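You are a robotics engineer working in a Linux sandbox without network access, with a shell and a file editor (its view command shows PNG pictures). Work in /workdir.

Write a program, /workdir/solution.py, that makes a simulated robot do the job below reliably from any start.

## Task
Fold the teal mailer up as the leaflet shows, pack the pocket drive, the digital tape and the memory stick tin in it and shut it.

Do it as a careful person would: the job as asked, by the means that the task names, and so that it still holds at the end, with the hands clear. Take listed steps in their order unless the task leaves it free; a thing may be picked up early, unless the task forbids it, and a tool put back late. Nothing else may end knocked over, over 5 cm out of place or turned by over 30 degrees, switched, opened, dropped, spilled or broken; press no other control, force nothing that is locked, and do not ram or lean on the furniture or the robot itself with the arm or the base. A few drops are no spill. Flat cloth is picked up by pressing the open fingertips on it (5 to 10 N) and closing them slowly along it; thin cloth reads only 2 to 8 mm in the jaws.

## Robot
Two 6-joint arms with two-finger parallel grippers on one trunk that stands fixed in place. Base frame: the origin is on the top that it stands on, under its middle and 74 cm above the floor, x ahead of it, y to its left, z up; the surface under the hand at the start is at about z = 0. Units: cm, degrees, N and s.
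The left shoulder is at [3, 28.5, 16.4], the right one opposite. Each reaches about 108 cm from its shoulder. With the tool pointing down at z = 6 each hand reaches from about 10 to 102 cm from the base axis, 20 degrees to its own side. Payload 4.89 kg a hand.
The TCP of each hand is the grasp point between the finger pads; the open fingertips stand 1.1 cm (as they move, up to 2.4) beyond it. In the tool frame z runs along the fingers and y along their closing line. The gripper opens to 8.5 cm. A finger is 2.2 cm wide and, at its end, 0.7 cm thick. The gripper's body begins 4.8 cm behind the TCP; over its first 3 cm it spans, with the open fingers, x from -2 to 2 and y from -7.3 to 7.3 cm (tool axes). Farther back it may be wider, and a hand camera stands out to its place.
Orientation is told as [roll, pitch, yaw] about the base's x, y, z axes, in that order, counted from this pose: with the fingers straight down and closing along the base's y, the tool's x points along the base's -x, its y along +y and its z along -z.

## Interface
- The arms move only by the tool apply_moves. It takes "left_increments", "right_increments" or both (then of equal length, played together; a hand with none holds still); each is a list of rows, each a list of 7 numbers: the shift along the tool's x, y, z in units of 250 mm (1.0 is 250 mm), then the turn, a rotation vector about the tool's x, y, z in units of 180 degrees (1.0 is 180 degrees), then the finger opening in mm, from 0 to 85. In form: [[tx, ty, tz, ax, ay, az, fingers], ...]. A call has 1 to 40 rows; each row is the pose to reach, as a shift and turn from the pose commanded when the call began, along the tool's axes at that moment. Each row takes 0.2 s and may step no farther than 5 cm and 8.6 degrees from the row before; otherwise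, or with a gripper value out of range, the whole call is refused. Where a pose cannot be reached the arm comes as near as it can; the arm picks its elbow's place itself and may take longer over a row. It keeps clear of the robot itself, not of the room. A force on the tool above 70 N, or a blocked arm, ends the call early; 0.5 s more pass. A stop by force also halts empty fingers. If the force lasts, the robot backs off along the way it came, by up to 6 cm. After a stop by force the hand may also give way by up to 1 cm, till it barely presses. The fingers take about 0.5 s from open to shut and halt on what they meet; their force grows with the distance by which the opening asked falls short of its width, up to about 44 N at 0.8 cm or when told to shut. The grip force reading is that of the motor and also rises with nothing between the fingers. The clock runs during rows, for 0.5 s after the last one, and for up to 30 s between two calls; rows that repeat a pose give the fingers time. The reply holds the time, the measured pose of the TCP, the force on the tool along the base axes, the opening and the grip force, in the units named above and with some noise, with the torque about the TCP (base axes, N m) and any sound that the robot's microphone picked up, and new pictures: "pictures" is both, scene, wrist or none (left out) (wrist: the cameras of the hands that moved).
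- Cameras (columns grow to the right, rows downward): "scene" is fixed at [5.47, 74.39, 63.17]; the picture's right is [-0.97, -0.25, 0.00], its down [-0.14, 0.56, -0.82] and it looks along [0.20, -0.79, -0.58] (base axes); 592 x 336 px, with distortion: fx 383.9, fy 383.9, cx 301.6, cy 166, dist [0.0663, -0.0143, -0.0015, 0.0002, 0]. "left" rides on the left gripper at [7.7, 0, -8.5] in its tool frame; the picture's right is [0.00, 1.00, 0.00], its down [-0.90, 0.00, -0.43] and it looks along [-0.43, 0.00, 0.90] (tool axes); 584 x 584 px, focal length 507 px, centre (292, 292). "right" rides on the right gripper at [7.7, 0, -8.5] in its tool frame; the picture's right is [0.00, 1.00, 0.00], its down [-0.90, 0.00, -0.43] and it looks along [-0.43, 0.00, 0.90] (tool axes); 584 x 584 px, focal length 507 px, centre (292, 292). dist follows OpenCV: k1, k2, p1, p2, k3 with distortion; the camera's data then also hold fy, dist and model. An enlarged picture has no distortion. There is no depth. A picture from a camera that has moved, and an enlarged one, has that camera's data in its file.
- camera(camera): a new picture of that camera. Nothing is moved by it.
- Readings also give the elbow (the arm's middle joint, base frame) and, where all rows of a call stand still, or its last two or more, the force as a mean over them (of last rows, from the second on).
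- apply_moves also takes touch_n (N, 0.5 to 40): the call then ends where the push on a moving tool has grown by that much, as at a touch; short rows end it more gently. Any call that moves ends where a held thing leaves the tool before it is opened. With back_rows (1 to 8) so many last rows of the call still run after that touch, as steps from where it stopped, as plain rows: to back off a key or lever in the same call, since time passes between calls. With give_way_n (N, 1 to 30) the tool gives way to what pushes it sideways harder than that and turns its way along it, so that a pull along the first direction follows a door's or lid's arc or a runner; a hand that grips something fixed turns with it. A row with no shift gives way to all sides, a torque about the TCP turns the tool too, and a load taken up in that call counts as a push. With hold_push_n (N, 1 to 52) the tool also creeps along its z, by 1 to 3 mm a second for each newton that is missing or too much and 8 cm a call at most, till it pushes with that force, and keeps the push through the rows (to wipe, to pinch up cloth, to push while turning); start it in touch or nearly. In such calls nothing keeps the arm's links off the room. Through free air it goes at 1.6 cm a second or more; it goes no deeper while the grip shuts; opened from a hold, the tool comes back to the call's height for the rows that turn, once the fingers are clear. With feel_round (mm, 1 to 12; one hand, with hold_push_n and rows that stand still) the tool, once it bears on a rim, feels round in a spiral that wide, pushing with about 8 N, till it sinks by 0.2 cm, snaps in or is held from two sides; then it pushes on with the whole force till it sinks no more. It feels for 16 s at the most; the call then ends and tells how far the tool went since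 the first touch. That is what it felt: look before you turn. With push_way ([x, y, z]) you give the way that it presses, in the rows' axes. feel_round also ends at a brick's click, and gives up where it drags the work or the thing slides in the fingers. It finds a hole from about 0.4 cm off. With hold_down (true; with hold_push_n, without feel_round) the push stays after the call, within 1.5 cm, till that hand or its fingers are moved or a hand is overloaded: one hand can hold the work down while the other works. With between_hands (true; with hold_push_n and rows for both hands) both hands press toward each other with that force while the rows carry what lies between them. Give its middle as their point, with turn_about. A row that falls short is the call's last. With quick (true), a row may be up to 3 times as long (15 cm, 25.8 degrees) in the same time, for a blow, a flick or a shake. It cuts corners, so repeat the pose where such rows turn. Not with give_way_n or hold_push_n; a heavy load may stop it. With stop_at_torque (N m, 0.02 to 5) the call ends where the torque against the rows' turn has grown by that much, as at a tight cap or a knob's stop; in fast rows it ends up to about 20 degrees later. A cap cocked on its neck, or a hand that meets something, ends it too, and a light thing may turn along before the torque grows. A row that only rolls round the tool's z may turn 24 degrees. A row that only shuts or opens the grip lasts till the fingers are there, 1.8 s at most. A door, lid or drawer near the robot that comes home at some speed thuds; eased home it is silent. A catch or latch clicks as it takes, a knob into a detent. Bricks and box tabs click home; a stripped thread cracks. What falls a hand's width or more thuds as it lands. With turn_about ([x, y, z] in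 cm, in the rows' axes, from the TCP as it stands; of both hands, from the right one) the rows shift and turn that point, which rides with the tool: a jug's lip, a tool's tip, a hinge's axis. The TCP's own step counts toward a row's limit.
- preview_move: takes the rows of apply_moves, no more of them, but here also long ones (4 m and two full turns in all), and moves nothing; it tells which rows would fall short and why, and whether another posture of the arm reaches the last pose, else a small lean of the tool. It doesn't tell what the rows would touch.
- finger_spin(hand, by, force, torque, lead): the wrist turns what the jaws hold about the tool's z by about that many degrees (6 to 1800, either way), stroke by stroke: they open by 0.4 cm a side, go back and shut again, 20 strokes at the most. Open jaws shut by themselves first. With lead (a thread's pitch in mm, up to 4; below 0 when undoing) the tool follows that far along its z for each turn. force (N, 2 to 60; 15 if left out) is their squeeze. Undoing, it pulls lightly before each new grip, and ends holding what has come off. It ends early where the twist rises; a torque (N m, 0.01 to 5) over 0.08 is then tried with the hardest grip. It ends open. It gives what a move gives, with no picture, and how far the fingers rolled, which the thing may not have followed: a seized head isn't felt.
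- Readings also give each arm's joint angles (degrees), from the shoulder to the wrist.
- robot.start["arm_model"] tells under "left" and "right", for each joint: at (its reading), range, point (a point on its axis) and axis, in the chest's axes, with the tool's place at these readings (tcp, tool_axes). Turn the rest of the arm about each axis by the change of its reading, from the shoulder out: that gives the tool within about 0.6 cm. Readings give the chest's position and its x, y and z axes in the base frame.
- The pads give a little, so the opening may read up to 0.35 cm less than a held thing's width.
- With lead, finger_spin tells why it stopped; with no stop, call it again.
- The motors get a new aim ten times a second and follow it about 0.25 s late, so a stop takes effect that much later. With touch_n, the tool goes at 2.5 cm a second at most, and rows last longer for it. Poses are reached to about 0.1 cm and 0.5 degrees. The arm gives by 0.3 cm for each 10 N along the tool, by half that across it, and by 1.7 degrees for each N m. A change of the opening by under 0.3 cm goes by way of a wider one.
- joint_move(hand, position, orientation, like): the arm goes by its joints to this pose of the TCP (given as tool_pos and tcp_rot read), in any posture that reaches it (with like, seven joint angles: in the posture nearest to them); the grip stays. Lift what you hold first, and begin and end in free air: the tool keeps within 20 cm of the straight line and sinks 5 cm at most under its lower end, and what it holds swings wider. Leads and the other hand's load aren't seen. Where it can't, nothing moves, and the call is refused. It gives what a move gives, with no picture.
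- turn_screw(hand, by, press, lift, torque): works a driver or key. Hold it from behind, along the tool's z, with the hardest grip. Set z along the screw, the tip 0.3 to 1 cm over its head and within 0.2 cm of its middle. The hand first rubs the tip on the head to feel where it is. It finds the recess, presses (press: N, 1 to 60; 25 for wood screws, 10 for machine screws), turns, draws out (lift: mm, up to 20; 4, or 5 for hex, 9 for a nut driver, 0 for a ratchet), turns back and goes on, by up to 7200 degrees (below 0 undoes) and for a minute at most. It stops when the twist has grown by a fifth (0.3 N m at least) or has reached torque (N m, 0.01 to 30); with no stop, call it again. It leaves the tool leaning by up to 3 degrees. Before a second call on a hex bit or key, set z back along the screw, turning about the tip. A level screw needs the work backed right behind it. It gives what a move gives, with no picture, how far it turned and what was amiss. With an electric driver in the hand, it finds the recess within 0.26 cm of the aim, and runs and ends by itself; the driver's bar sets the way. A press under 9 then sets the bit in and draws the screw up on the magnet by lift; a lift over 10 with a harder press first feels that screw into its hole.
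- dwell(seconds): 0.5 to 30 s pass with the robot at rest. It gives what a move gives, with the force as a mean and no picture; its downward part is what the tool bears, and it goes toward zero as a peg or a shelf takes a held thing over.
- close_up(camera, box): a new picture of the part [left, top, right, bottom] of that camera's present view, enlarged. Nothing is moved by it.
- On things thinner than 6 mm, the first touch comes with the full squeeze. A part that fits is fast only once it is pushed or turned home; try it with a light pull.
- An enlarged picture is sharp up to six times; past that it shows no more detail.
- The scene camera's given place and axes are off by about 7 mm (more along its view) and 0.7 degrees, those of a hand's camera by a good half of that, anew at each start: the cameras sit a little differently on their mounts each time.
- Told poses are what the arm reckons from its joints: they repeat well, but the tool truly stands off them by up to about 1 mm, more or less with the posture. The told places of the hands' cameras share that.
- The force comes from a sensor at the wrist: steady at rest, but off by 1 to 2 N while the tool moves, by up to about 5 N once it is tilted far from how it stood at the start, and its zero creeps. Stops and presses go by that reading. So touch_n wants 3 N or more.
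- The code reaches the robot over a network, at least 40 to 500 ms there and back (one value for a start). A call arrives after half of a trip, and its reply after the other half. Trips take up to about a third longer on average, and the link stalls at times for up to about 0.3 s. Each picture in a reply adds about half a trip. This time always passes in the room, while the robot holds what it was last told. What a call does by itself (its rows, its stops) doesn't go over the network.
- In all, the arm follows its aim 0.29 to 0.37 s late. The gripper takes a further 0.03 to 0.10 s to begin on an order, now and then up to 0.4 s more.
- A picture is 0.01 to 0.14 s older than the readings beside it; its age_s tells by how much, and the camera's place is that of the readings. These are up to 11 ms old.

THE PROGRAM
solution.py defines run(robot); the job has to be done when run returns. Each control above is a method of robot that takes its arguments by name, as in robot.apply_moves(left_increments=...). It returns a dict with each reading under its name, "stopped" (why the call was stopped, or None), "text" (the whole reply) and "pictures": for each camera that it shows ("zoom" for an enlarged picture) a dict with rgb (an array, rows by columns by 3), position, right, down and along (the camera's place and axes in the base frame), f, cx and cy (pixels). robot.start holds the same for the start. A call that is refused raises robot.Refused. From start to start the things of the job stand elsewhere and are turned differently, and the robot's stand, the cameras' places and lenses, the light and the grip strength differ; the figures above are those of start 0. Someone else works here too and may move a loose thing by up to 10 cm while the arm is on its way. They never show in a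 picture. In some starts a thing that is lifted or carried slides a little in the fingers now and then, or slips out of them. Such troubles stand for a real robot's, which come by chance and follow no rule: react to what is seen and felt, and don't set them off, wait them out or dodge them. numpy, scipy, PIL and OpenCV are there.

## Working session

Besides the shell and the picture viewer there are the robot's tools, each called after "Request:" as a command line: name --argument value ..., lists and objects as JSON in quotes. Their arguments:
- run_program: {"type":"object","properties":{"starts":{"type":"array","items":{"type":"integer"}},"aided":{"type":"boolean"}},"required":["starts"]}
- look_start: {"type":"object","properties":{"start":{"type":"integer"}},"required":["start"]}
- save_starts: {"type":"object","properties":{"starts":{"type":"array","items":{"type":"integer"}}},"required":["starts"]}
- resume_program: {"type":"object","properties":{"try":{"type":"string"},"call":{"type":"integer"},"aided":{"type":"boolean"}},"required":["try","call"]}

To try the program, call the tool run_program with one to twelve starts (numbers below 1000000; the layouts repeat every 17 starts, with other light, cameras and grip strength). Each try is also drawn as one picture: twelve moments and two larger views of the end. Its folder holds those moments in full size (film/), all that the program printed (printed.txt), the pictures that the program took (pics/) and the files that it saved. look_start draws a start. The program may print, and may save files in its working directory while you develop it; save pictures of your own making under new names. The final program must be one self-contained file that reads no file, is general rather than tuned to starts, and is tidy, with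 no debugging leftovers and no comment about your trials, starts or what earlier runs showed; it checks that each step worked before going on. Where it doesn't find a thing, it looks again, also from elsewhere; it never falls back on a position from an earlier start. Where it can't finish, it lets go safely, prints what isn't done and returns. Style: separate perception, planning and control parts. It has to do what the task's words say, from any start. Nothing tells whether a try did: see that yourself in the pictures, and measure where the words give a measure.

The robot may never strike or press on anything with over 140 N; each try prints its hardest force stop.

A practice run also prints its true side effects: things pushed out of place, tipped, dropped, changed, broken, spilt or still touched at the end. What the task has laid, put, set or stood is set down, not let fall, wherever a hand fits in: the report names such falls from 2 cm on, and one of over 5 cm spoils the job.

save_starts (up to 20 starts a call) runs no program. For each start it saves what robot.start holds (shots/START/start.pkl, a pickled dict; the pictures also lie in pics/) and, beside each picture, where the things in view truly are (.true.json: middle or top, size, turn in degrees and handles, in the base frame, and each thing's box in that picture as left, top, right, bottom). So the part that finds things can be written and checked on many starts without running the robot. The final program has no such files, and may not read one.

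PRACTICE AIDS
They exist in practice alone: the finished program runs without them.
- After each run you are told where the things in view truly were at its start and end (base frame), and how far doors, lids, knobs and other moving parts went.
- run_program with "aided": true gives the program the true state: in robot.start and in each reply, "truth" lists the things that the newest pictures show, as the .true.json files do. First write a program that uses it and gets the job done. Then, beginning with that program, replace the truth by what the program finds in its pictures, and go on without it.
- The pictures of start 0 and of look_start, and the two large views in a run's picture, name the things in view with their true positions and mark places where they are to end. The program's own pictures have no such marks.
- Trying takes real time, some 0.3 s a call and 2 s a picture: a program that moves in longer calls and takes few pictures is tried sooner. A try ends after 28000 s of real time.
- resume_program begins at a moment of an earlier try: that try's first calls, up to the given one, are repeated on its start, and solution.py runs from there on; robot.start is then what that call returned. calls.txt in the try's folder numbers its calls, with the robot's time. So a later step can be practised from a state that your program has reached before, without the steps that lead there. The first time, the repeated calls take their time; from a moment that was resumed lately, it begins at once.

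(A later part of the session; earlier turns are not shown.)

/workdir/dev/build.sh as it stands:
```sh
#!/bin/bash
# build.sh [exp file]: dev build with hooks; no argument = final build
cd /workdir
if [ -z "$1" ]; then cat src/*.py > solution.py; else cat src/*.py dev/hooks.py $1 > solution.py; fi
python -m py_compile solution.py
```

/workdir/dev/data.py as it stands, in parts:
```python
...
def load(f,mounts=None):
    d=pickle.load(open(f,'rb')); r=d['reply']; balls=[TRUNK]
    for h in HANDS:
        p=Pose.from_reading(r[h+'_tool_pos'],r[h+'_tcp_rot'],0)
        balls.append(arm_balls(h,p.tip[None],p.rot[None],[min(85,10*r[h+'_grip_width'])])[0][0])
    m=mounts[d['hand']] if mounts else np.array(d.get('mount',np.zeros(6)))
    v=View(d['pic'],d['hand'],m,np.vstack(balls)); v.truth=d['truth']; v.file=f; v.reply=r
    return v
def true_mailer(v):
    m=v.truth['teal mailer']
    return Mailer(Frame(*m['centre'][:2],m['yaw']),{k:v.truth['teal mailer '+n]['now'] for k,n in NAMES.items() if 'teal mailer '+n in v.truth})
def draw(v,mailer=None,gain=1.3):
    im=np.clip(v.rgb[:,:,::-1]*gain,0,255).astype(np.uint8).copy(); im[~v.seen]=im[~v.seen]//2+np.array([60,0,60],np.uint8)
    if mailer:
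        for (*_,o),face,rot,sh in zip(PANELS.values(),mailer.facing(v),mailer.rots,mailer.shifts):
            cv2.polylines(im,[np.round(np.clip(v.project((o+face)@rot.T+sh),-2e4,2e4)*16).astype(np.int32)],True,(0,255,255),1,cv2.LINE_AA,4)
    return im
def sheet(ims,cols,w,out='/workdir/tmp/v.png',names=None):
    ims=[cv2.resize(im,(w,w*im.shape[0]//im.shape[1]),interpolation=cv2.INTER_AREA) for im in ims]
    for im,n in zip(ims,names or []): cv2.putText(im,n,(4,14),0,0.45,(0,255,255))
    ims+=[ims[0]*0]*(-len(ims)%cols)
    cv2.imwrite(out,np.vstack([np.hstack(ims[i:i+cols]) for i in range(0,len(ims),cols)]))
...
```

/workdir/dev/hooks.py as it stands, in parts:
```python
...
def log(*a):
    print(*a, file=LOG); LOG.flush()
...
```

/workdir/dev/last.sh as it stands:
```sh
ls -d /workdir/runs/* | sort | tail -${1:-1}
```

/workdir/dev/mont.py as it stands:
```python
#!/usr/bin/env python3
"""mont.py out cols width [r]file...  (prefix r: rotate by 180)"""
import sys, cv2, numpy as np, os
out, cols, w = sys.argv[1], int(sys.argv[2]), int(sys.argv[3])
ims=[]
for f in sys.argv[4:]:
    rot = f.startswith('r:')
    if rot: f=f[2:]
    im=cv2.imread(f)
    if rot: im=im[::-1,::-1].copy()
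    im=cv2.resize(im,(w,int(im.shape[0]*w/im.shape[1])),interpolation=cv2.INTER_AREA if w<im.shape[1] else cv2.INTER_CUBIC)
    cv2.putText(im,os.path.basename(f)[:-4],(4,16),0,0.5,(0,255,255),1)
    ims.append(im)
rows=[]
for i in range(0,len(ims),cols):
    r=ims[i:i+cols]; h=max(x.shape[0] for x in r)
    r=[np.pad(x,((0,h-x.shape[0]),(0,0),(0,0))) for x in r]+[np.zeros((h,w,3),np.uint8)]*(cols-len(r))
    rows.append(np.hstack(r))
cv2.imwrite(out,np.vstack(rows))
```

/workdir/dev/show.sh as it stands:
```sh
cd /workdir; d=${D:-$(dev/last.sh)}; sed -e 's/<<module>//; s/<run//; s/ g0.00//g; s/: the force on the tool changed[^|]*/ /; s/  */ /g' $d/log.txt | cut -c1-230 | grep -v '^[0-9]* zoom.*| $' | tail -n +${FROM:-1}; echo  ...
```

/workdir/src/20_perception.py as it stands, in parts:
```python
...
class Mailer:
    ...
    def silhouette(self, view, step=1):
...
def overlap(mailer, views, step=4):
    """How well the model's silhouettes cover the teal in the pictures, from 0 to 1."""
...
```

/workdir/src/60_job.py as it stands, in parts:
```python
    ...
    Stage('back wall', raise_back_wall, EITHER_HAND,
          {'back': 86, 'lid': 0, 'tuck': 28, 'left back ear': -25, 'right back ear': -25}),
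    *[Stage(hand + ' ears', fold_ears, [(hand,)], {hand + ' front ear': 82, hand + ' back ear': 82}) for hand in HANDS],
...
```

Request:
run_program --starts '[5,13,3]' --aided true

```text
start 5: the program ran to its end; ended at 200 s after 78 calls; force stops 0; side effects: none; picture: runs/033_start5/film.png
truly, at the start (base frame, cm): teal mailer middle [17.7, -5.7, 0.2], turned -60.0 degrees; pocket drive middle [8.1, 27.9, 1.3], turned -88.0 degrees; teal mailer inside top [18.1, -5.4, 0.3], turned -60.0 degrees; digital tape middle [16.7, 28.2, 1.3], turned -88.0 degrees; memory stick tin middle [25.1, 28.5, 1.4], turned -88.0 degrees; orange t-shirt middle [48.0, 38.9, 4.0], its own corners (two of the hem, then the upper outer ends) [[47.6, 30.8, 0.7], [45.7, 38.4, 0.6], [57.8, 40.5, 0.6], [40.7, 32.8, 0.8]], the middle of its top edge [53.3, 48.1, 0.7], 17% lying open; shirt basket middle [49.0, 38.0, 3.0], turned -90.0 degrees; teal mailer lid middle [34.3, 4.1, 0.2], turned to -0.0 degrees (shut 90.0, open 0.0); teal mailer tuck flap middle [42.2, 8.7, 0.2], turned to -0.0 degrees (shut 90.0, open 0.0); teal mailer right lid wing middle [40.1, -5.7, 0.2], turned to 0.0 degrees (shut 90.0, open 0.0); teal mailer back wall middle [26.1, -0.7, 0.2], turned to -0.0 degrees (shut 90.0, open 0.0); teal mailer left lid wing middle [28.6, 13.9, 0.2], turned to 0.0 degrees (shut 90.0, open 0.0); teal mailer right back ear middle [32.2, -11.4, 0.2], turned to 0.0 degrees (shut 90.0, open 0.0); leaflet middle [62.5, -10.9, 13.3], turned -91.0 degrees; teal mailer left back ear middle [19.8, 9.8, 0.2], turned to 0.0 degrees (shut 90.0, open 0.0); teal mailer right outer wall middle [24.5, -17.2, 0.2], turned to 0.0 degrees (shut 90.0, open 0.0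)
truly, at the end (base frame, cm): teal mailer middle [15.8, -8.9, 0.2], turned -96.0 degrees; pocket drive middle [8.1, 27.9, 1.3], turned -88.0 degrees; teal mailer inside top [16.2, -9.0, 0.3], turned -96.0 degrees; digital tape middle [16.7, 28.2, 1.3], turned -88.0 degrees; memory stick tin middle [25.1, 28.5, 1.4], turned -88.0 degrees; teal mailer tuck flap middle [21.3, -9.5, 22.0], turned to 30.4 degrees (shut 90.0, open 0.0); teal mailer right lid wing middle [21.4, -20.9, 13.3], turned to 0.4 degrees (shut 90.0, open 0.0); teal mailer left lid wing middle [23.7, 1.7, 13.3], turned to 0.2 degrees (shut 90.0, open 0.0); teal mailer lid middle [22.5, -9.6, 13.2], turned to 0.2 degrees (shut 90.0, open 0.0); teal mailer right back ear middle [21.6, -21.7, 3.5], turned to -16.4 degrees (shut 90.0, open 0.0); teal mailer left back ear middle [24.1, 2.4, 3.5], turned to -16.4 degrees (shut 90.0, open 0.0); teal mailer left front ear middle [9.8, 3.8, 3.5], turned to -21.1 degrees (shut 90.0, open 0.0); teal mailer left inner wall middle [18.0, 12.1, 0.2], turned to 0.8 degrees (shut 90.0, open 0.0); teal mailer left wall top middle [17.6, 8.3, 0.2], turned to -0.9 degrees (shut 90.0, open 0.0)
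truly, parts that move: teal mailer lid turns from 90 (shut) to 0 (open) degrees: -0 at the start, -10.1 to 12.4 on the way, 0.2 at the end; teal mailer tuck flap turns from 90 (shut) to 0 (open) degrees: -0 at the start, -0 to 67.2 on the way, 30.4 at the end; teal mailer right lid wing turns from 90 (shut) to 0 (open) degrees: 0 at the start, 0 to 0.4 on the way, 0.4 at the end; teal mailer back wall turns from 90 (shut) to 0 (open) degrees: -0 at the start, -0 to 151.3 on the way, 87.2 at the end; teal mailer left lid wing turns from 90 (shut) to 0 (open) degrees: 0 at the start, 0 to 0.3 on the way, 0.2 at the end; teal mailer right back ear turns from 90 (shut) to 0 (open) degrees: 0 at the start, -39.3 to 0.2 on the way, -16.4 at the end; teal mailer left back ear turns from 90 (shut) to 0 (open) degrees: 0 at the start, -39.3 to 1.2 on the way, -16.4 at the end; teal mailer right outer wall turns from 90 (shut) to 0 (open) degrees: 0 at the start, 0 to 0.7 on the way, 0.1 at the end

start 13: the program ran to its end; ended at 174 s after 60 calls; force stops 0; side effects: none; picture: runs/033_start13/film.png
truly, at the start (base frame, cm): teal mailer middle [17.7, 6.3, 0.2], turned 133.0 degrees; pocket drive middle [53.3, -15.2, 1.3], turned 125.0 degrees; teal mailer inside top [17.4, 6.0, 0.3], turned 133.0 degrees; digital tape middle [46.3, -20.2, 1.3], turned 125.0 degrees; memory stick tin middle [39.5, -25.0, 1.4], turned 125.0 degrees; outgoing tray middle [46.3, -20.2, 0.5], turned 125.0 degrees; teal mailer left front ear middle [33.0, 3.8, 0.2], turned to -0.0 degrees (shut 90.0, open 0.0); orange t-shirt middle [30.7, -48.3, 3.9], its own corners (two of the hem, then the upper outer ends) [[24.8, -42.5, 0.7], [31.8, -46.2, 0.6], [25.5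, -56.7, 0.6], [30.8, -38.7, 0.8]], the middle of its top edge [34.3, -58.2, 0.7], 17% lying open; shirt basket middle [29.4, -48.4, 3.0], turned 140.0 degrees; teal mailer left inner wall middle [32.0, -9.2, 0.2], turned to 0.0 degrees (shut 90.0, open 0.0); teal mailer left wall top middle [29.4, -6.4, 0.2], turned to 0.0 degrees (shut 90.0, open 0.0); teal mailer front wall middle [24.8, 12.9, 0.2], turned to 0.0 degrees (shut 90.0, open 0.0); teal mailer left outer wall middle [26.8, -3.5, 0.2], turned to 0.0 degrees (shut 90.0, open 0.0)
truly, at the end (base frame, cm): teal mailer middle [18.7, 9.1, 0.2], turned -107.0 degrees; pocket drive middle [53.3, -15.2, 1.3], turned 125.0 degrees; teal mailer inside top [19.1, 9.0, 0.3], turned -107.0 degrees; digital tape middle [46.3, -20.2, 1.3], turned 125.0 degrees; memory stick tin middle [39.5, -25.0, 1.4], turned 125.0 degrees; teal mailer tuck flap middle [23.9, 7.5, 22.0], turned to 30.1 degrees (shut 90.0, open 0.0); teal mailer right lid wing middle [21.7, -3.8, 13.3], turned to 0.2 degrees (shut 90.0, open 0.0); teal mailer left lid wing middle [28.5, 17.9, 13.3], turned to 0.2 degrees (shut 90.0, open 0.0); teal mailer lid middle [25.1, 7.1, 13.2], turned to 0.2 degrees (shut 90.0, open 0.0); teal mailer right back ear middle [21.8, -4.6, 3.5], turned to -16.5 degrees (shut 90.0, open 0.0); teal mailer left back ear middle [29.1, 18.6, 3.5], turned to -16.5 degrees (shut 90.0, open 0.0); teal mailer left front ear middle [15.0, 22.8, 3.5], turned to -26.2 degrees (shut 90.0, open 0.0); teal mailer left inner wall middle [25.0, 29.2, 0.2], turned to -0.0 degrees (shut 90.0, open 0.0); teal mailer left wall top middle [23.9, 25.6, 0.2], turned to -0.0 degrees (shut 90.0, open 0.0); teal mailer back wall middle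 [24.7, 7.2, 3.7], turned to 87.6 degrees (shut 90.0, open 0.0)
truly, parts that move: teal mailer left front ear turns from 90 (shut) to 0 (open) degrees: -0 at the start, -56.7 to -0 on the way, -26.2 at the end; teal mailer left inner wall turns from 90 (shut) to 0 (open) degrees: 0 at the start, 0 to 0 on the way, -0 at the end; teal mailer left wall top turns from 90 (shut) to 0 (open) degrees: 0 at the start, 0 to 0 on the way, -0 at the end; teal mailer front wall turns from 90 (shut) to 0 (open) degrees: 0 at the start, 0 to 156.2 on the way, 86.4 at the end; teal mailer left outer wall turns from 90 (shut) to 0 (open) degrees: 0 at the start, 0 to 0.7 on the way, 0.3 at the end; teal mailer left back ear turns from 90 (shut) to 0 (open) degrees: 0 at the start, -38.3 to 0.2 on the way, -16.5 at the end; teal mailer right front ear turns from 90 (shut) to 0 (open) degrees: -0 at the start, -56.7 to -0 on the way, -26.2 at the end; teal mailer left lid wing turns from 90 (shut) to 0 (open) degrees: 0 at the start, 0 to 0.2 on the way, 0.2 at the end

start 3: the program ran to its end; ended at 197 s after 78 calls; force stops 0; side effects: none; picture: runs/033_start3/film.png
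truly, at the start (base frame, cm): teal mailer middle [15.0, -7.1, 0.2], turned -110.0 degrees; pocket drive middle [8.1, 26.2, 1.3], turned -89.0 degrees; teal mailer inside top [15.4, -7.2, 0.3], turned -110.0 degrees; digital tape middle [16.7, 26.3, 1.3], turned -89.0 degrees; memory stick tin middle [25.1, 26.4, 1.4], turned -89.0 degrees; teal mailer left lid wing middle [37.0, -3.1, 0.2], turned to 0.0 degrees (shut 90.0, open 0.0); leaflet middle [62.2, -11.3, 13.3], turned -89.0 degrees; teal mailer left back ear middle [28.2, 1.1, 0.2], turned to 0.0 degrees (shut 90.0, open 0.0); teal mailer left inner wall middle [22.3, 12.7, 0.2], turned to 0.0 degrees (shut 90.0, open 0.0); orange t-shirt middle [48.0, 38.9, 4.0], its own corners (two of the hem, then the upper outer ends) [[47.6, 30.8, 0.7], [45.7, 38.4, 0.6], [57.8, 40.5, 0.6], [40.7, 32.8, 0.8]], the middle of its top edge [53.3, 48.1, 0.7], 17% lying open; teal mailer left wall top middle [21.0, 9.1, 0.2], turned to 0.0 degrees (shut 90.0, open 0.0); teal mailer tuck flap middle [41.7, -16.9, 0.2], turned to -0.0 degrees (shut 90.0, open 0.0); teal mailer lid middle [33.1, -13.7, 0.2], turned to -0.0 degrees (shut 90.0, open 0.0); teal mailer left outer wall middle [19.7, 5.5, 0.2], turned to 0.0 degrees (shut 90.0, open 0.0); shirt basket middle [49.0, 38.0, 3.0], turned -90.0 degrees; teal mailer back wall middle [24.2, -10.4, 0.2], turned to -0.0 degrees (shut 90.0, open 0.0)
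truly, at the end (base frame, cm): teal mailer middle [15.8, -9.0, 0.2], turned -101.0 degrees; pocket drive middle [8.1, 26.2, 1.3], turned -89.0 degrees; teal mailer inside top [16.2, -9.1, 0.3], turned -101.0 degrees; digital tape middle [16.7, 26.3, 1.3], turned -89.0 degrees; memory stick tin middle [25.1, 26.4, 1.4], turned -89.0 degrees; teal mailer tuck flap middle [21.1, -10.1, 22.0], turned to 30.4 degrees (shut 90.0, open 0.0); teal mailer right lid wing middle [20.1, -21.4, 13.3], turned to 0.4 degrees (shut 90.0, open 0.0); teal mailer left lid wing middle [24.6, 0.8, 13.3], turned to 0.6 degrees (shut 90.0, open 0.0); teal mailer lid middle [22.4, -10.3, 13.2], turned to 0.2 degrees (shut 90.0, open 0.0); teal mailer right back ear middle [20.4, -22.3, 3.5], turned to -17.2 degrees (shut 90.0, open 0.0); teal mailer left back ear middle [25.2, 1.5, 3.5], turned to -17.2 degrees (shut 90.0, open 0.0); teal mailer left front ear middle [11.2, 4.3, 3.5], turned to -20.2 degrees (shut 90.0, open 0.0); teal mailer left inner wall middle [20.0, 11.7, 0.2], turned to 0.8 degrees (shut 90.0, open 0.0); teal mailer left wall top middle [19.3, 8.0, 0.2], turned to -0.9 degrees (shut 90.0, open 0.0); teal mailer back wall middle [22.0, -10.2, 3.7], turned to 87.7 degrees (shut 90.0, open 0.0)
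truly, parts that move: teal mailer left lid wing turns from 90 (shut) to 0 (open) degrees: 0 at the start, 0 to 0.7 on the way, 0.6 at the end; teal mailer left back ear turns from 90 (shut) to 0 (open) degrees: 0 at the start, -41.6 to 1.4 on the way, -17.2 at the end; teal mailer left inner wall turns from 90 (shut) to 0 (open) degrees: 0 at the start, 0 to 1 on the way, 0.8 at the end; teal mailer left wall top turns from 90 (shut) to 0 (open) degrees: 0 at the start, -0.9 to 0 on the way, -0.9 at the end; teal mailer tuck flap turns from 90 (shut) to 0 (open) degrees: -0 at the start, -0 to 67.4 on the way, 30.4 at the end; teal mailer lid turns from 90 (shut) to 0 (open) degrees: -0 at the start, -8.6 to 12.1 on the way, 0.2 at the end; teal mailer left outer wall turns from 90 (shut) to 0 (open) degrees: 0 at the start, -0.1 to 2.2 on the way, 0.1 at the end; teal mailer back wall turns from 90 (shut) to 0 (open) degrees: -0 at the start, -0 to 151.8 on the way, 87.7 at the end
```

```bash
cd /workdir && cat > dev/brief.sh <<'E'
#!/bin/bash
# brief.sh RUNNUMBER : key lines of each try
cd /workdir; for d in runs/$1_*; do echo "#### $d"; grep -E "${P:-^==|^   [A-Z]|Error|Failure}" $d/log.txt | cut -c1-${W:-170}; done
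E
chmod +x dev/brief.sh; dev/brief.sh 033; D=runs/033_start5 FROM=14 dev/show.sh 2>/dev/null | grep -v "^   \|^==\|picture<" | head -48
```

```text
#### runs/033_start13
== 0 find the mailer call 0 t 0.0
   ITEM pocket drive (53.4 -15.2 36) err (0.06 -0.02) 2.6s
   ITEM digital tape (46.4 -20.2 35) err (0.08 -0.04) 1.9s
   ITEM memory stick tin (39.5 -25.0 36) err (0.00 0.00) 2.0s
   LOOK (17.7 6.2 133) err (-0.05 0.05) -0.1 ov 0.93  0.2s
== 1 fold the front wall call 12 t 27.1
   PLAN front wall ['left', -6, -1] None None 0.4s
   LOOK (17.7 6.2 133) err (-0.02 0.00) -0.2 ov 0.91 F=91 lfe=-27 rfe=-25 0.2s
== 2 fold the back wall call 28 t 73.0
   PLAN back wall ['left'] right (19.0 9.0 -108) 1.7s
   LOOK (19.0 9.0 -108) err (0.05 -0.00) -0.0 ov 0.95 F=91 lfe=-27 rfe=-26 0.3s
   PLAN back wall ['left'] None None 0.1s
   LOOK (18.7 9.1 -107) err (0.05 -0.02) -0.4 ov 0.88 F=86 lfe=-27 rfe=-26 B=88 L=0 T=29 lbe=-17 rbe=-25 0.3s
#### runs/033_start3
== 0 find the mailer call 0 t 0.0
   ITEM pocket drive (7.8 26.2 1) err (-0.30 -0.01) 2.4s
   ITEM digital tape (16.5 26.3 1) err (-0.22 0.00) 2.1s
   ITEM memory stick tin (24.9 26.5 1) err (-0.21 0.11) 2.3s
   LOOK (15.0 -7.0 -110) err (-0.13 -0.08) 0.2 ov 0.91  0.2s
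== 1 fold the front wall call 12 t 23.5
   PLAN front wall ['right', 3, -1] None (19.0 -10.5 -90) 10.7s
   LOOK (17.9 -7.1 -103) err (-0.12 -0.27) -0.2 ov 0.92  0.2s
   LOOK (18.2 -7.9 -100) err (-0.14 -0.09) 0.3 ov 0.92  0.2s
   LOOK (18.4 -8.7 -97) err (-0.08 -0.08) 0.1 ov 0.92  0.2s
   PLAN front wall ['right', 6, -1] None None 0.4s
   LOOK (18.7 -8.8 -97) err (-0.09 -0.07) 0.9 ov 0.92 F=89 lfe=-22 rfe=-21 0.3s
== 2 fold the back wall call 46 t 117.1
   PLAN back wall ['right'] right (16.0 -9.0 -102) 1.7s
   LOOK (15.9 -8.9 -101) err (-0.05 -0.09) 0.6 ov 0.90 F=89 lfe=-21 rfe=-24 0.2s
   PLAN back wall ['right'] None None 0.1s
   LOOK (15.8 -8.9 -101) err (-0.09 -0.02) 0.1 ov 0.83 F=89 lfe=-22 rfe=-25 B=88 L=0 T=29 lbe=-18 rbe=-21 1.0s
#### runs/033_start5
== 0 find the mailer call 0 t 0.0
   ITEM pocket drive (7.9 27.7 2) err (-0.18 -0.22) 2.2s
   ITEM digital tape (16.5 28.0 3) err (-0.17 -0.21) 2.3s
   ITEM memory stick tin (24.9 28.4 2) err (-0.22 -0.11) 2.4s
   LOOK (17.7 -5.7 -59) err (0.03 -0.00) 0.8 ov 0.92  0.2s
== 1 fold the front wall call 12 t 24.5
   PLAN front wall ['right', 6, -1] None (19.0 -7.5 -90) 11.2s
   LOOK (17.8 -8.2 -66) err (0.02 0.05) 0.5 ov 0.92  0.2s
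   LOOK (17.5 -10.0 -80) err (0.06 -0.06) 0.0 ov 0.91  0.5s
   LOOK (18.8 -8.8 -85) err (0.09 -0.03) 0.8 ov 0.91  0.2s
   PLAN front wall ['right', 3, -1] None None 0.5s
   LOOK (19.1 -8.9 -85) err (0.06 0.00) 0.6 ov 0.91 F=89 lfe=-22 rfe=-23 0.2s
== 2 fold the back wall call 46 t 119.5
   PLAN back wall ['right'] right (16.0 -9.0 -96) 1.8s
   LOOK (16.0 -9.0 -96) err (0.03 -0.02) 0.3 ov 0.90 F=90 lfe=-22 rfe=-23 0.2s
   PLAN back wall ['right'] None None 0.1s
   LOOK (15.8 -9.0 -96) err (0.10 -0.01) 0.4 ov 0.82 F=90 lfe=-23 rfe=-24 B=87 L=0 T=30 lbe=-16 rbe=-17 1.1s
 ITEM memory stick tin (24.9 28.4 2) err (-0.22 -0.11) 2.4s
10 travel<views_from 24.5 L(-13.7 16.3 42.02) g8.52 f(0 0 0) R(20.9 -3.7 42.00) g8.52 f(0 0 0) | 
 LOOK (17.7 -5.7 -59) err (0.03 -0.00) 0.8 ov 0.92 0.2s
 PLAN front wall ['right', 6, -1] None (19.0 -7.5 -90) 11.2s
13 travel<drag_blank 39.9 L(-8.2 19.5 0.66) f(0 0 0) R(5.3 12.6 0.66) f(0 1 0) | 
14 drag_blank<drag 44.7 L(-6.1 20.0 0.44) f(-4 -1 7) R(6.1 11.8 0.47) f(-6 3 14) | M[17.7, -8.2, 0.2] y-66 t0
15 drag_blank<drag 46.3 L(-6.1 19.9 8.00) f(0 0 0) R(6.3 11.6 7.88) f(0 1 -1) | 
16 travel<views_from 49.3 L(-17.5 15.8 41.98) g8.52 f(0 0 0) R(19.0 -0.4 41.94) g8.52 f(-1 1 0) | 
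 LOOK (17.8 -8.2 -66) err (0.02 0.05) 0.5 ov 0.92 0.2s
19 travel<drag_blank 53.8 L(-9.1 18.4 0.69) f(0 0 0) R(5.5 13.9 0.64) f(0 1 0) | 
20 drag_blank<drag 60.2 L(-6.2 21.3 0.44) f(-2 -2 7) R(6.3 13.0 0.46) f(-6 4 12) | M[17.6, -9.9, 0.2] y-80 t0
21 drag_blank<drag 61.7 L(-6.2 21.3 7.97) f(0 0 0) R(6.4 12.7 7.85) f(-1 0 0) | 
22 travel<views_from 64.7 L(-20.0 11.1 42.05) g8.52 f(0 0 0) R(19.3 4.2 41.95) g8.52 f(0 0 -1) | 
 LOOK (17.5 -10.0 -80) err (0.06 -0.06) 0.0 ov 0.91 0.5s
25 travel<drag_blank 69.2 L(-7.6 16.1 0.69) f(0 0 0) R(7.3 14.6 0.60) f(0 1 0) | 
26 drag_blank<drag 73.6 L(-7.0 19.2 0.45) f(-1 -5 10) R(7.2 14.6 0.43) f(-3 -3 11) | M[18.8, -8.7, 0.2] y-86 t0
27 drag_blank<drag 75.2 L(-7.0 19.2 7.94) f(0 0 0) R(7.2 14.6 7.92) f(0 0 0) | 
28 travel<views_from 78.2 L(-18.2 7.5 42.01) g8.52 f(0 0 0) R(21.6 4.8 42.00) g8.52 f(-1 1 0) | 
 LOOK (18.8 -8.8 -85) err (0.09 -0.03) 0.8 ov 0.91 0.2s
 PLAN front wall ['right', 3, -1] None None 0.5s
31 travel<press_on 82.9 L(3.0 9.0 8.94) f(0 0 0) | 
33 press_on<raise_front_wall 84.7 L(3.0 9.1 0.60) f(0 0 0) | 
34 press_down<press_on 86.7 L(3.0 9.1 0.26) f(-8 -5 29) | 
35 travel<raise_front_wall 90.5 lf(-8 -4 28) R(3.3 -15.1 5.03) f(0 0 0) | 
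36 lift_edge<raise_front_wall 91.9 lf(-8 -4 28) R(3.3 -15.0 0.30) f(0 1 0) | 
37 feel<lift_edge 93.9 lf(-8 -4 28) R(3.3 -15.0 0.05) f(0 0 0) stopped in row 7 (right hand) | 
38 feel<lift_edge 97.0 lf(-8 -2 30) R(3.2 -14.3 0.05) f(0 0 0) stopped in row 12 (right hand) | M[18.8, -8.8, 0.2] y-86 t0
39 lift_edge<raise_front_wall 99.8 lf(-1 6 29) R(3.2 -9.3 6.94) f(2 -5 6) | M[19.3, -8.8, 0.2] y-86 t0 F=74
40 raise_front_wall<fold 107.8 lf(-4 7 29) R(2.9 -3.0 2.90) f(2 -24 25) | M[19.3, -8.9, 0.2] y-86 t0 F=148 lfe=-24 rfe=-24
41 wait<raise_front_wall 112.0 lf(-4 7 29) rf(0 -11 9) | F=154 lfe=-49 rfe=-49
42 raise_front_wall<fold 114.3 lf(-4 7 29) R(3.0 -9.7 10.97) f(0 0 0) | F=89 lfe=-21 rfe=-21
43 raise_front_wall<fold 115.9 L(2.7 8.6 9.53) f(0 0 0) | M[19.1, -8.8, 0.2] y-86 t0
44 travel<views_from 119.5 L(-19.5 7.3 42.01) g8.52 f(0 0 0) R(20.3 4.4 42.04) g8.52 f(-1 0 0) | 
 LOOK (19.1 -8.9 -85) err (0.06 0.00) 0.6 ov 0.91 F=89 lfe=-22 rfe=-23 0.2s
 PLAN back wall ['right'] right (16.0 -9.0 -96) 1.8s
47 travel<take_handle 124.8 R(4.1 -6.7 9.02) g4.64 f(0 0 1) | 
49 take_handle<slide_by_handle 128.5 R(4.2 -6.1 1.15) g0.28 f(0 0 0) | M[19.0, -8.8, 0.2] y-86 t0
50 slide_by_handle<make_room 130.7 R(4.0 -6.1 1.17) g0.28 f(0 1 0) | M[16.0, -9.0, 0.2] y-96 t0
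51 slide_by_handle<make_room 132.6 R(4.0 -6.1 10.97) g3.00 f(0 0 0) | 
52 travel<views_from 135.8 L(-20.8 6.8 42.08) g8.52 f(0 0 0) R(19.0 11.0 42.05) g8.52 f(0 0 0) | 
 LOOK (16.0 -9.0 -96) err (0.03 -0.02) 0.3 ov 0.90 F=90 lfe=-22 rfe=-23 0.2s
 PLAN back wall ['right'] None None 0.1s
55 travel<take_handle 139.4 R(4.0 -6.7 9.01) g4.64 f(0 0 0) | 
57 take_handle<raise_back_wall 143.1 R(4.1 -6.2 1.17) g0.28 f(-1 0 0) | 
58 raise_back_wall<fold 144.0 R(4.1 -6.2 1.16) g0.28 f(1 -1 9) | 
59 travel<raise_back_wall 147.6 L(2.4 33.6 6.00) f(0 0 0) rf(1 -1 7) | M[15.9, -9.0, 0.2] y-96 t0
60 lift_edge<raise_back_wall 149.0 L(2.3 33.7 0.27) f(0 0 0) rf(1 -1 10) | 
61 feel<lift_edge 151.0 L(2.3 33.7 0.03) f(0 0 1) stopped in row 7 (left hand) | 
```

```bash
cd /workdir; sed -i 's/^STOP = .*/STOP = 99/' dev/exp_job.py; sed -i "s/'left back ear': -25, 'right back ear': -25/'left back ear': -17, 'right back ear': -17/; s/'back': 86, 'lid': 0, 'tuck': 28/'back': 87, 'lid': 0.1, 'tuck': 30/" src/60_job.py; dev/build.sh dev/exp_job.py
```

```text
(no output)
```

Request:
run_program --starts '[10,0,14]' --aided true

```text
start 10: the program ran to its end; ended at 83 s after 32 calls; force stops 0; side effects: none; picture: runs/034_start10/film.png
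truly, at the start (base frame, cm): teal mailer middle [19.5, -13.2, 0.2], turned -55.0 degrees; pocket drive middle [8.8, 25.8, 1.3], turned -91.0 degrees; teal mailer inside top [19.8, -13.0, 0.3], turned -55.0 degrees; digital tape middle [17.4, 25.7, 1.3], turned -91.0 degrees; memory stick tin middle [25.8, 25.6, 1.4], turned -91.0 degrees; orange t-shirt middle [48.0, 38.9, 4.0], its own corners (two of the hem, then the upper outer ends) [[47.6, 30.8, 0.7], [45.7, 38.4, 0.6], [57.8, 40.5, 0.6], [40.7, 32.8, 0.8]], the middle of its top edge [53.3, 48.1, 0.7], 17% lying open; shirt basket middle [49.0, 38.0, 3.0], turned -90.0 degrees; leaflet middle [61.1, -14.6, 13.3], turned -93.0 degrees; teal mailer tuck flap middle [42.7, 3.2, 0.2], turned to -0.0 degrees (shut 90.0, open 0.0); teal mailer right lid wing middle [41.8, -11.4, 0.2], turned to 0.0 degrees (shut 90.0, open 0.0); teal mailer lid middle [35.2, -2.1, 0.2], turned to -0.0 degrees (shut 90.0, open 0.0); teal mailer left lid wing middle [28.7, 7.2, 0.2], turned to 0.0 degrees (shut 90.0, open 0.0); teal mailer back wall middle [27.5, -7.6, 0.2], turned to -0.0 degrees (shut 90.0, open 0.0); teal mailer right back ear middle [34.4, -17.7, 0.2], turned to 0.0 degrees (shut 90.0, open 0.0); teal mailer left back ear middle [20.3, 2.3, 0.2], turned to 0.0 degrees (shut 90.0, open 0.0)
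truly, at the end (base frame, cm): teal mailer middle [17.8, -15.7, 0.2], turned -78.0 degrees; pocket drive middle [8.8, 25.8, 1.3], turned -91.0 degrees; teal mailer inside top [18.2, -15.6, 0.3], turned -78.0 degrees; digital tape middle [17.4, 25.7, 1.3], turned -91.0 degrees; memory stick tin middle [25.8, 25.6, 1.4], turned -91.0 degrees; teal mailer back wall middle [27.3, -13.6, 0.2], turned to -0.0 degrees (shut 90.0, open 0.0); teal mailer left back ear middle [24.6, -1.7, 0.2], turned to 0.9 degrees (shut 90.0, open 0.0); teal mailer left outer wall middle [15.0, -2.6, 0.2], turned to 0.0 degrees (shut 90.0, open 0.0); teal mailer left lid wing middle [34.3, -0.5, 0.2], turned to 0.7 degrees (shut 90.0, open 0.0); teal mailer lid middle [36.6, -11.6, 0.2], turned to 0.0 degrees (shut 90.0, open 0.0); teal mailer left wall top middle [14.2, 1.2, 0.2], turned to -0.0 degrees (shut 90.0, open 0.0); teal mailer left inner wall middle [13.4, 5.0, 0.2], turned to 0.0 degrees (shut 90.0, open 0.0); teal mailer right back ear middle [29.7, -25.7, 0.2], turned to 0.9 degrees (shut 90.0, open 0.0); teal mailer left front ear middle [5.9, -5.7, 0.2], turned to 0.2 degrees (shut 90.0, open 0.0); teal mailer front wall middle [8.3, -17.7, 0.2], turned to 0.0 degrees (shut 90.0, open 0.0); teal mailer right lid wing middle [39.0, -22.8, 0.2], turned to 0.7 degrees (shut 90.0, open 0.0)
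truly, parts that move: teal mailer tuck flap turns from 90 (shut) to 0 (open) degrees: -0 at the start, -0 to 0.3 on the way, 0.3 at the end; teal mailer right lid wing turns from 90 (shut) to 0 (open) degrees: 0 at the start, 0 to 0.7 on the way, 0.7 at the end; teal mailer lid turns from 90 (shut) to 0 (open) degrees: -0 at the start, -0 to 0.1 on the way, 0 at the end; teal mailer left lid wing turns from 90 (shut) to 0 (open) degrees: 0 at the start, 0 to 0.7 on the way, 0.7 at the end; teal mailer back wall turns from 90 (shut) to 0 (open) degrees: -0 at the start, -0.1 to -0 on the way, -0 at the end; teal mailer right back ear turns from 90 (shut) to 0 (open) degrees: 0 at the start, 0 to 0.9 on the way, 0.9 at the end; teal mailer left back ear turns from 90 (shut) to 0 (open) degrees: 0 at the start, 0 to 0.9 on the way, 0.9 at the end; teal mailer right outer wall turns from 90 (shut) to 0 (open) degrees: 0 at the start, 0 to 0.1 on the way, -0 at the end
EXCEPTION <run_path>.Failure: the mailer has moved

start 0: the program ran to its end; ended at 81 s after 31 calls; force stops 0; side effects: masters sheet is still touched; picture: runs/034_start0/film.png
truly, at the start (base frame, cm): teal mailer middle [21.9, 10.4, 0.2], turned 161.0 degrees; pocket drive middle [56.3, -11.6, 1.3], turned 145.0 degrees; teal mailer inside top [21.8, 10.0, 0.3], turned 161.0 degrees; digital tape middle [51.3, -18.6, 1.3], turned 145.0 degrees; memory stick tin middle [46.5, -25.5, 1.4], turned 145.0 degrees; outgoing tray middle [51.3, -18.6, 0.5], turned 145.0 degrees; teal mailer left front ear middle [36.7, 15.4, 0.2], turned to -0.0 degrees (shut 90.0, open 0.0); teal mailer left inner wall middle [41.9, 3.5, 0.2], turned to 0.0 degrees (shut 90.0, open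 0.0); teal mailer left wall top middle [38.3, 4.7, 0.2], turned to 0.0 degrees (shut 90.0, open 0.0); teal mailer left outer wall middle [34.6, 6.0, 0.2], turned to 0.0 degrees (shut 90.0, open 0.0); teal mailer front wall middle [25.1, 19.6, 0.2], turned to 0.0 degrees (shut 90.0, open 0.0); orange t-shirt middle [36.0, -47.3, 4.0], its own corners (two of the hem, then the upper outer ends) [[30.6, -41.3, 0.7], [37.2, -45.4, 0.6], [30.2, -55.4, 0.6], [36.9, -37.8, 0.8]], the middle of its top edge [38.7, -57.5, 0.7], 17% lying open; teal mailer left back ear middle [30.4, -2.6, 0.2], turned to 0.0 degrees (shut 90.0, open 0.0); shirt basket middle [34.6, -47.4, 3.0], turned 135.0 degrees
truly, at the end (base frame, cm): teal mailer middle [22.0, 10.4, 0.2], turned 161.0 degrees; pocket drive middle [56.3, -11.6, 1.3], turned 145.0 degrees; teal mailer inside top [21.8, 10.0, 0.3], turned 161.0 degrees; digital tape middle [51.3, -18.6, 1.3], turned 145.0 degrees; memory stick tin middle [46.5, -25.5, 1.4], turned 145.0 degrees; teal mailer front wall middle [24.0, 16.1, 3.7], turned to 90.5 degrees (shut 90.0, open 0.0); teal mailer right front ear middle [13.1, 21.3, 3.6], turned to -26.3 degrees (shut 90.0, open 0.0); teal mailer right outer wall middle [9.3, 14.8, 0.2], turned to 0.3 degrees (shut 90.0, open 0.0); teal mailer left front ear middle [35.7, 13.3, 3.6], turned to -26.3 degrees (shut 90.0, open 0.0); teal mailer right wall top middle [5.7, 16.1, 0.2], turned to -0.0 degrees (shut 90.0, open 0.0); teal mailer back wall middle [18.7, 1.2, 0.2], turned to -0.0 degrees (shut 90.0, open 0.0); teal mailer right back ear middle [7.2, 5.4, 0.2], turned to 0.0 degrees (shut 90.0, open 0.0); teal mailer right inner wall middle [2.0, 17.4, 0.2], turned to -0.0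 degrees (shut 90.0, open 0.0); teal mailer left outer wall middle [34.6, 5.9, 0.2], turned to 0.7 degrees (shut 90.0, open 0.0); teal mailer left wall top middle [38.3, 4.6, 0.2], turned to -0.0 degrees (shut 90.0, open 0.0); teal mailer left back ear middle [30.4, -2.7, 0.2], turned to 0.1 degrees (shut 90.0, open 0.0)
truly, parts that move: teal mailer left front ear turns from 90 (shut) to 0 (open) degrees: -0 at the start, -56.9 to -0 on the way, -26.3 at the end; teal mailer left inner wall turns from 90 (shut) to 0 (open) degrees: 0 at the start, 0 to 0 on the way, -0 at the end; teal mailer left wall top turns from 90 (shut) to 0 (open) degrees: 0 at the start, 0 to 0 on the way, -0 at the end; teal mailer left outer wall turns from 90 (shut) to 0 (open) degrees: 0 at the start, 0 to 0.7 on the way, 0.7 at the end; teal mailer front wall turns from 90 (shut) to 0 (open) degrees: 0 at the start, -0.1 to 156.2 on the way, 90.5 at the end; teal mailer left back ear turns from 90 (shut) to 0 (open) degrees: 0 at the start, 0 to 0.1 on the way, 0.1 at the end; teal mailer left lid wing turns from 90 (shut) to 0 (open) degrees: 0 at the start, 0 to 0.2 on the way, 0.2 at the end; teal mailer lid turns from 90 (shut) to 0 (open) degrees: -0 at the start, -0 to -0 on the way, 0 at the end
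EXCEPTION <run_path>.Failure: a hand could not get where it had to go

start 14: the program ran to its end; ended at 262 s after 117 calls; force stops 0; side effects: none; picture: runs/034_start14/film.png
truly, at the start (base frame, cm): teal mailer middle [16.9, -8.0, 0.2], turned -102.0 degrees; pocket drive middle [9.9, 25.3, 1.3], turned -93.0 degrees; teal mailer inside top [17.3, -8.1, 0.3], turned -102.0 degrees; digital tape middle [18.5, 24.9, 1.3], turned -93.0 degrees; memory stick tin middle [26.9, 24.5, 1.4], turned -93.0 degrees; orange t-shirt middle [48.0, 38.9, 4.0], its own corners (two of the hem, then the upper outer ends) [[47.6, 30.8, 0.7], [45.7, 38.4, 0.6], [57.8, 40.5, 0.6], [40.7, 32.8, 0.8]], the middle of its top edge [53.3, 48.1, 0.7], 17% lying open; leaflet middle [61.7, -14.9, 13.3], turned -92.0 degrees; shirt basket middle [49.0, 38.0, 3.0], turned -90.0 degrees; teal mailer left lid wing middle [38.1, -0.8, 0.2], turned to 0.0 degrees (shut 90.0, open 0.0); teal mailer tuck flap middle [44.7, -13.8, 0.2], turned to -0.0 degrees (shut 90.0, open 0.0); teal mailer lid middle [35.7, -11.9, 0.2], turned to -0.0 degrees (shut 90.0, open 0.0); teal mailer left back ear middle [28.8, 2.1, 0.2], turned to 0.0 degrees (shut 90.0, open 0.0); teal mailer back wall middle [26.4, -10.0, 0.2], turned to -0.0 degrees (shut 90.0, open 0.0); teal mailer right lid wing middle [33.4, -23.1, 0.2], turned to 0.0 degrees (shut 90.0, open 0.0); teal mailer left outer wall middle [19.6, 5.1, 0.2], turned to 0.0 degrees (shut 90.0, open 0.0); teal mailer left wall top middle [20.4, 8.9, 0.2], turned to 0.0 degrees (shut 90.0, open 0.0)
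truly, at the end (base frame, cm): teal mailer middle [16.3, -9.2, 0.2], turned -101.0 degrees; pocket drive middle [9.9, 25.3, 1.3], turned -93.0 degrees; teal mailer inside top [16.7, -9.2, 0.3], turned -101.0 degrees; digital tape middle [18.5, 24.9, 1.3], turned -93.0 degrees; memory stick tin middle [26.9, 24.5, 1.4], turned -93.0 degrees; teal mailer left front ear middle [11.5, 4.1, 3.5], turned to -21.1 degrees (shut 90.0, open 0.0); teal mailer left back ear middle [28.0, 1.0, 0.2], turned to 1.0 degrees (shut 90.0, open 0.0); teal mailer left outer wall middle [18.9, 4.0, 0.2], turned to 0.1 degrees (shut 90.0, open 0.0); teal mailer left wall top middle [19.6, 7.8, 0.2], turned to -0.9 degrees (shut 90.0, open 0.0); teal mailer front wall middle [10.2, -8.0, 3.7], turned to 88.7 degrees (shut 90.0, open 0.0)
truly, parts that move: teal mailer left lid wing turns from 90 (shut) to 0 (open) degrees: 0 at the start, 0 to 0.4 on the way, 0.4 at the end; teal mailer tuck flap turns from 90 (shut) to 0 (open) degrees: -0 at the start, -0 to 18 on the way, 13.7 at the end; teal mailer lid turns from 90 (shut) to 0 (open) degrees: -0 at the start, -0.1 to 0.2 on the way, -0 at the end; teal mailer left back ear turns from 90 (shut) to 0 (open) degrees: 0 at the start, 0 to 1.1 on the way, 1 at the end; teal mailer back wall turns from 90 (shut) to 0 (open) degrees: -0 at the start, -0 to 0.1 on the way, 0 at the end; teal mailer right lid wing turns from 90 (shut) to 0 (open) degrees: 0 at the start, 0 to 0.3 on the way, 0.3 at the end; teal mailer left outer wall turns from 90 (shut) to 0 (open) degrees: 0 at the start, -0.1 to 0.7 on the way, 0.1 at the end; teal mailer left wall top turns from 90 (shut) to 0 (open) degrees: 0 at the start, -1 to 0 on the way, -0.9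 at the end
EXCEPTION <run_path>.Failure: the mailer was lost from sight
```

```bash
cd /workdir; P='^==|LOOK|PLAN.*[)]|Error|Failure' dev/brief.sh 034
```

```text
#### runs/034_start0
== 0 find the mailer call 0 t 0.0
   LOOK (22.1 10.5 161) err (-0.15 -0.12) -0.3 ov 0.91  0.2s
== 1 fold the front wall call 12 t 27.0
   LOOK (22.1 10.4 161) err (-0.11 -0.04) -0.5 ov 0.89 F=92 lfe=-28 rfe=-25 0.3s
== 2 fold the back wall call 28 t 70.7
   PLAN back wall ['left'] right (29.5 21.0 -156) 2.3s
    raise Failure('a hand could not get where it had to go')
<run_path>.Failure: a hand could not get where it had to go
#### runs/034_start10
== 0 find the mailer call 0 t 0.0
   LOOK (19.5 -13.3 -54) err (0.06 -0.05) 0.5 ov 0.88  0.2s
== 1 fold the front wall call 12 t 25.1
   PLAN front wall ['right', -6, -1] None (17.5 -16.5 -78) 7.8s
   LOOK (17.2 -15.2 -65) err (0.05 -0.04) 0.3 ov 0.85  0.8s
   LOOK (17.6 -19.0 -76) err (0.06 -0.09) 0.1 ov 0.83  0.8s
   LOOK (17.7 -15.8 -78) err (0.07 -0.09) 0.4 ov 0.81  0.8s
    raise Failure('the mailer has moved')
<run_path>.Failure: the mailer has moved
#### runs/034_start14
== 0 find the mailer call 0 t 0.0
   LOOK (16.8 -7.9 -102) err (-0.10 -0.09) -0.1 ov 0.91  0.2s
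== 1 fold the front wall call 12 t 24.7
   PLAN front wall ['left', -6, 1] None (22.0 -7.5 -132) 8.5s
   LOOK (17.8 -11.4 -109) err (-0.14 -0.08) -0.6 ov 0.91  0.2s
   LOOK (20.2 -9.7 -123) err (-0.14 -0.08) 0.1 ov 0.87  0.8s
   LOOK (20.9 -8.5 -126) err (-0.04 -0.06) -0.5 ov 0.90  0.2s
   LOOK (20.9 -8.4 -127) err (-0.02 -0.09) 0.0 ov 0.91  0.2s
   LOOK (21.0 -8.3 -128) err (-0.07 -0.15) -0.5 ov 0.91  0.1s
   LOOK (21.1 -8.1 -128) err (-0.00 -0.09) 0.1 ov 0.91  0.2s
   LOOK (21.1 -8.1 -128) err (-0.08 -0.05) -0.1 ov 0.91  0.2s
   LOOK (21.1 -8.1 -128) err (-0.06 -0.12) -0.3 ov 0.91  0.2s
   LOOK (21.4 -8.3 -128) err (-0.10 -0.08) 0.3 ov 0.90 F=90 lfe=-21 rfe=-21 0.2s
== 2 fold the back wall call 76 t 173.3
   PLAN back wall ['right'] right (16.0 -9.0 -102) 1.4s
   LOOK (16.0 -9.0 -102) err (-0.08 -0.11) -0.1 ov 0.90 F=90 lfe=-22 rfe=-24 0.3s
    raise Failure('the mailer was lost from sight')
<run_path>.Failure: the mailer was lost from sight
```

```bash
cd /workdir && cat > dev/lg.sh <<'E'
#!/bin/bash
# lg.sh RUNDIR from to : calls in that range
cd /workdir; awk -v a=$2 -v b=${3:-9999} '{ if ($1 ~ /^[0-9]+$/) n=$1; if (n>=a && n<=b) print }' runs/$1/log.txt | grep -v "^[0-9]* picture<.*| $\|^  File\|^    " | sed -e 's/<<module>//; s/ g0.00//g; s/: the force on the tool changed[^|]*/ /; s/ f(0 0 0)//g; s/ ([a-z]* hand)//; s/  */ /g' | cut -c1-${W:-200}
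E
chmod +x dev/lg.sh; W=400 dev/lg.sh 034_start0 29; dev/lg.sh 034_start14 88 106; dev/lg.sh 034_start14 31 58 | grep drag_blank.drag
cat > dev/sv.py <<'E'
"""sv.py rundir n1 n2 ... : views with true model and teal mask"""
import sys; sys.path.insert(0,'dev')
from data import *
ims=[];names=[]
for a in sys.argv[1:]:
    if '_' in a: d=a; continue
    v=load(f'runs/{d}/view{int(a.rstrip("m")):03d}.pkl'); M=true_mailer(v); im=draw(v,M if a.endswith('m') else None)
    if a.endswith('m'):
        s=M.silhouette(v); im[s&~v.teal&v.seen]=(0,0,255); im[~s&v.teal]=(255,0,0)
    ims.append(im); names.append(f'{d} {a} {overlap(M,[v]):.2f}')
sheet(ims,min(3,len(ims)),int(__import__('os').environ.get('W',440)),names=names)
E
python dev/sv.py 034_start10 29m 30m 32m 034_start14 116 117 84m
```

```text
29 travel<take_handle 78.6 R(3.8 -6.7 9.02) g4.63 f(0 0 1) | 
31 take_handle<slide_by_handle 80.3 R(3.9 -6.8 7.39) g4.63 f(0 0 1) right hand out of reach, approached as far as the arm can: row 1 (row 1: the arm would meet the other arm; sho | 
Traceback (most recent call last):
<run_path>.Failure: a hand could not get where it had to go

88 raise_back_wall<fold 197.6 R(3.9 -6.2 1.18) g0.30 f(2 -1 9) | 
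89 travel<raise_back_wall 201.2 L(2.5 33.5 6.00) rf(0 0 6) | 
90 lift_edge<raise_back_wall 202.5 L(2.5 33.5 0.21) f(0 1 0) rf(2 -1 9) | 
91 feel<lift_edge 204.8 L(2.5 33.5 -0.01) f(0 0 1) stopped in row 8 | 
92 feel<lift_edge 207.8 L(2.5 32.7 0.06) f(0 1 0) stopped in row 12 | M[16.0, -9.1, 0.2] y-102 t0
93 lift_edge<raise_back_wall 210.4 L(2.4 28.3 5.82) | T=18
94 raise_back_wall<fold 211.9 L(2.5 30.8 11.90) | 
95 travel<press_on 215.8 L(-18.5 2.0 8.96) | 
96 press_on<raise_back_wall 217.3 L(-18.5 2.0 0.57) f(0 1 0) | 
97 press_down<press_on 219.3 L(-18.5 2.0 0.50) f(-2 -7 32) | 
98 raise_back_wall<fold 223.6 lf(-2 -7 32) R(10.9 29.0 1.00) f(-1 -1 1) | 
99 raise_back_wall<fold 225.5 lf(-3 -5 31) R(8.2 28.5 0.97) f(0 0 1) | M[16.3, -9.2, 0.2] y-101 t0 T=10
100 raise_back_wall<fold 229.7 lf(-3 -5 31) R(7.2 18.5 14.90) f(-1 -1 0) | T=14
101 raise_back_wall<fold 235.8 lf(-3 -5 31) R(2.9 4.2 4.92) f(0 0 1) | 
102 raise_back_wall<fold 240.2 lf(-3 -5 31) R(2.8 1.5 2.31) f(0 0 1) | 
103 wait<raise_back_wall 244.4 lf(-2 -5 31) | 
104 raise_back_wall<fold 246.7 lf(-3 -5 31) R(3.0 10.5 13.39) | 
105 raise_back_wall<fold 248.2 L(-18.7 1.9 10.01) f(-1 0 0) | 
106 travel<views_from 252.3 L(-21.4 4.6 41.97) g8.51 R(17.7 12.4 42.14) g8.47 f(-1 0 0) | 
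32 drag_blank<drag 81.3 L(-7.0 8.7 0.40) f(3 -3 8) R(5.8 16.3 0.35) f(0 5 10) | M[21.0, -8.6, 0.2] y-127 t0
33 drag_blank<drag 82.8 L(-7.0 8.8 7.88) f(0 1 0) R(6.1 16.1 7.95) f(0 -1 0) | M[21.0, -8.5, 0.2] y-127 t0
38 drag_blank<drag 93.4 L(-6.7 8.6 0.43) f(2 -4 9) R(5.9 16.2 0.36) f(0 5 10) | M[21.1, -8.4, 0.2] y-127 t0
39 drag_blank<drag 95.0 L(-6.8 8.6 7.91) f(0 1 0) R(6.0 15.9 7.94) | 
44 drag_blank<drag 105.2 L(-6.7 8.2 0.44) f(1 -3 7) R(5.8 16.3 0.35) f(-2 3 8) | M[21.2, -8.3, 0.2] y-128 t0
45 drag_blank<drag 106.7 L(-6.7 8.2 7.91) f(-1 0 0) R(6.0 16.1 7.96) | M[21.2, -8.2, 0.2] y-128 t0
50 drag_blank<drag 117.0 L(-6.5 8.0 0.42) f(2 -3 7) R(5.8 16.3 0.35) f(-2 4 10) | 
51 drag_blank<drag 118.6 L(-6.6 8.1 7.85) R(5.9 16.0 7.93) | M[21.1, -8.2, 0.2] y-128 t0
56 drag_blank<drag 129.0 L(-6.5 7.9 0.40) f(2 -4 9) R(5.8 16.3 0.36) f(-2 3 8) | M[21.2, -8.2, 0.2] y-128 t0
57 drag_blank<drag 130.5 L(-6.6 8.0 7.96) R(6.0 16.0 7.91) | 
```

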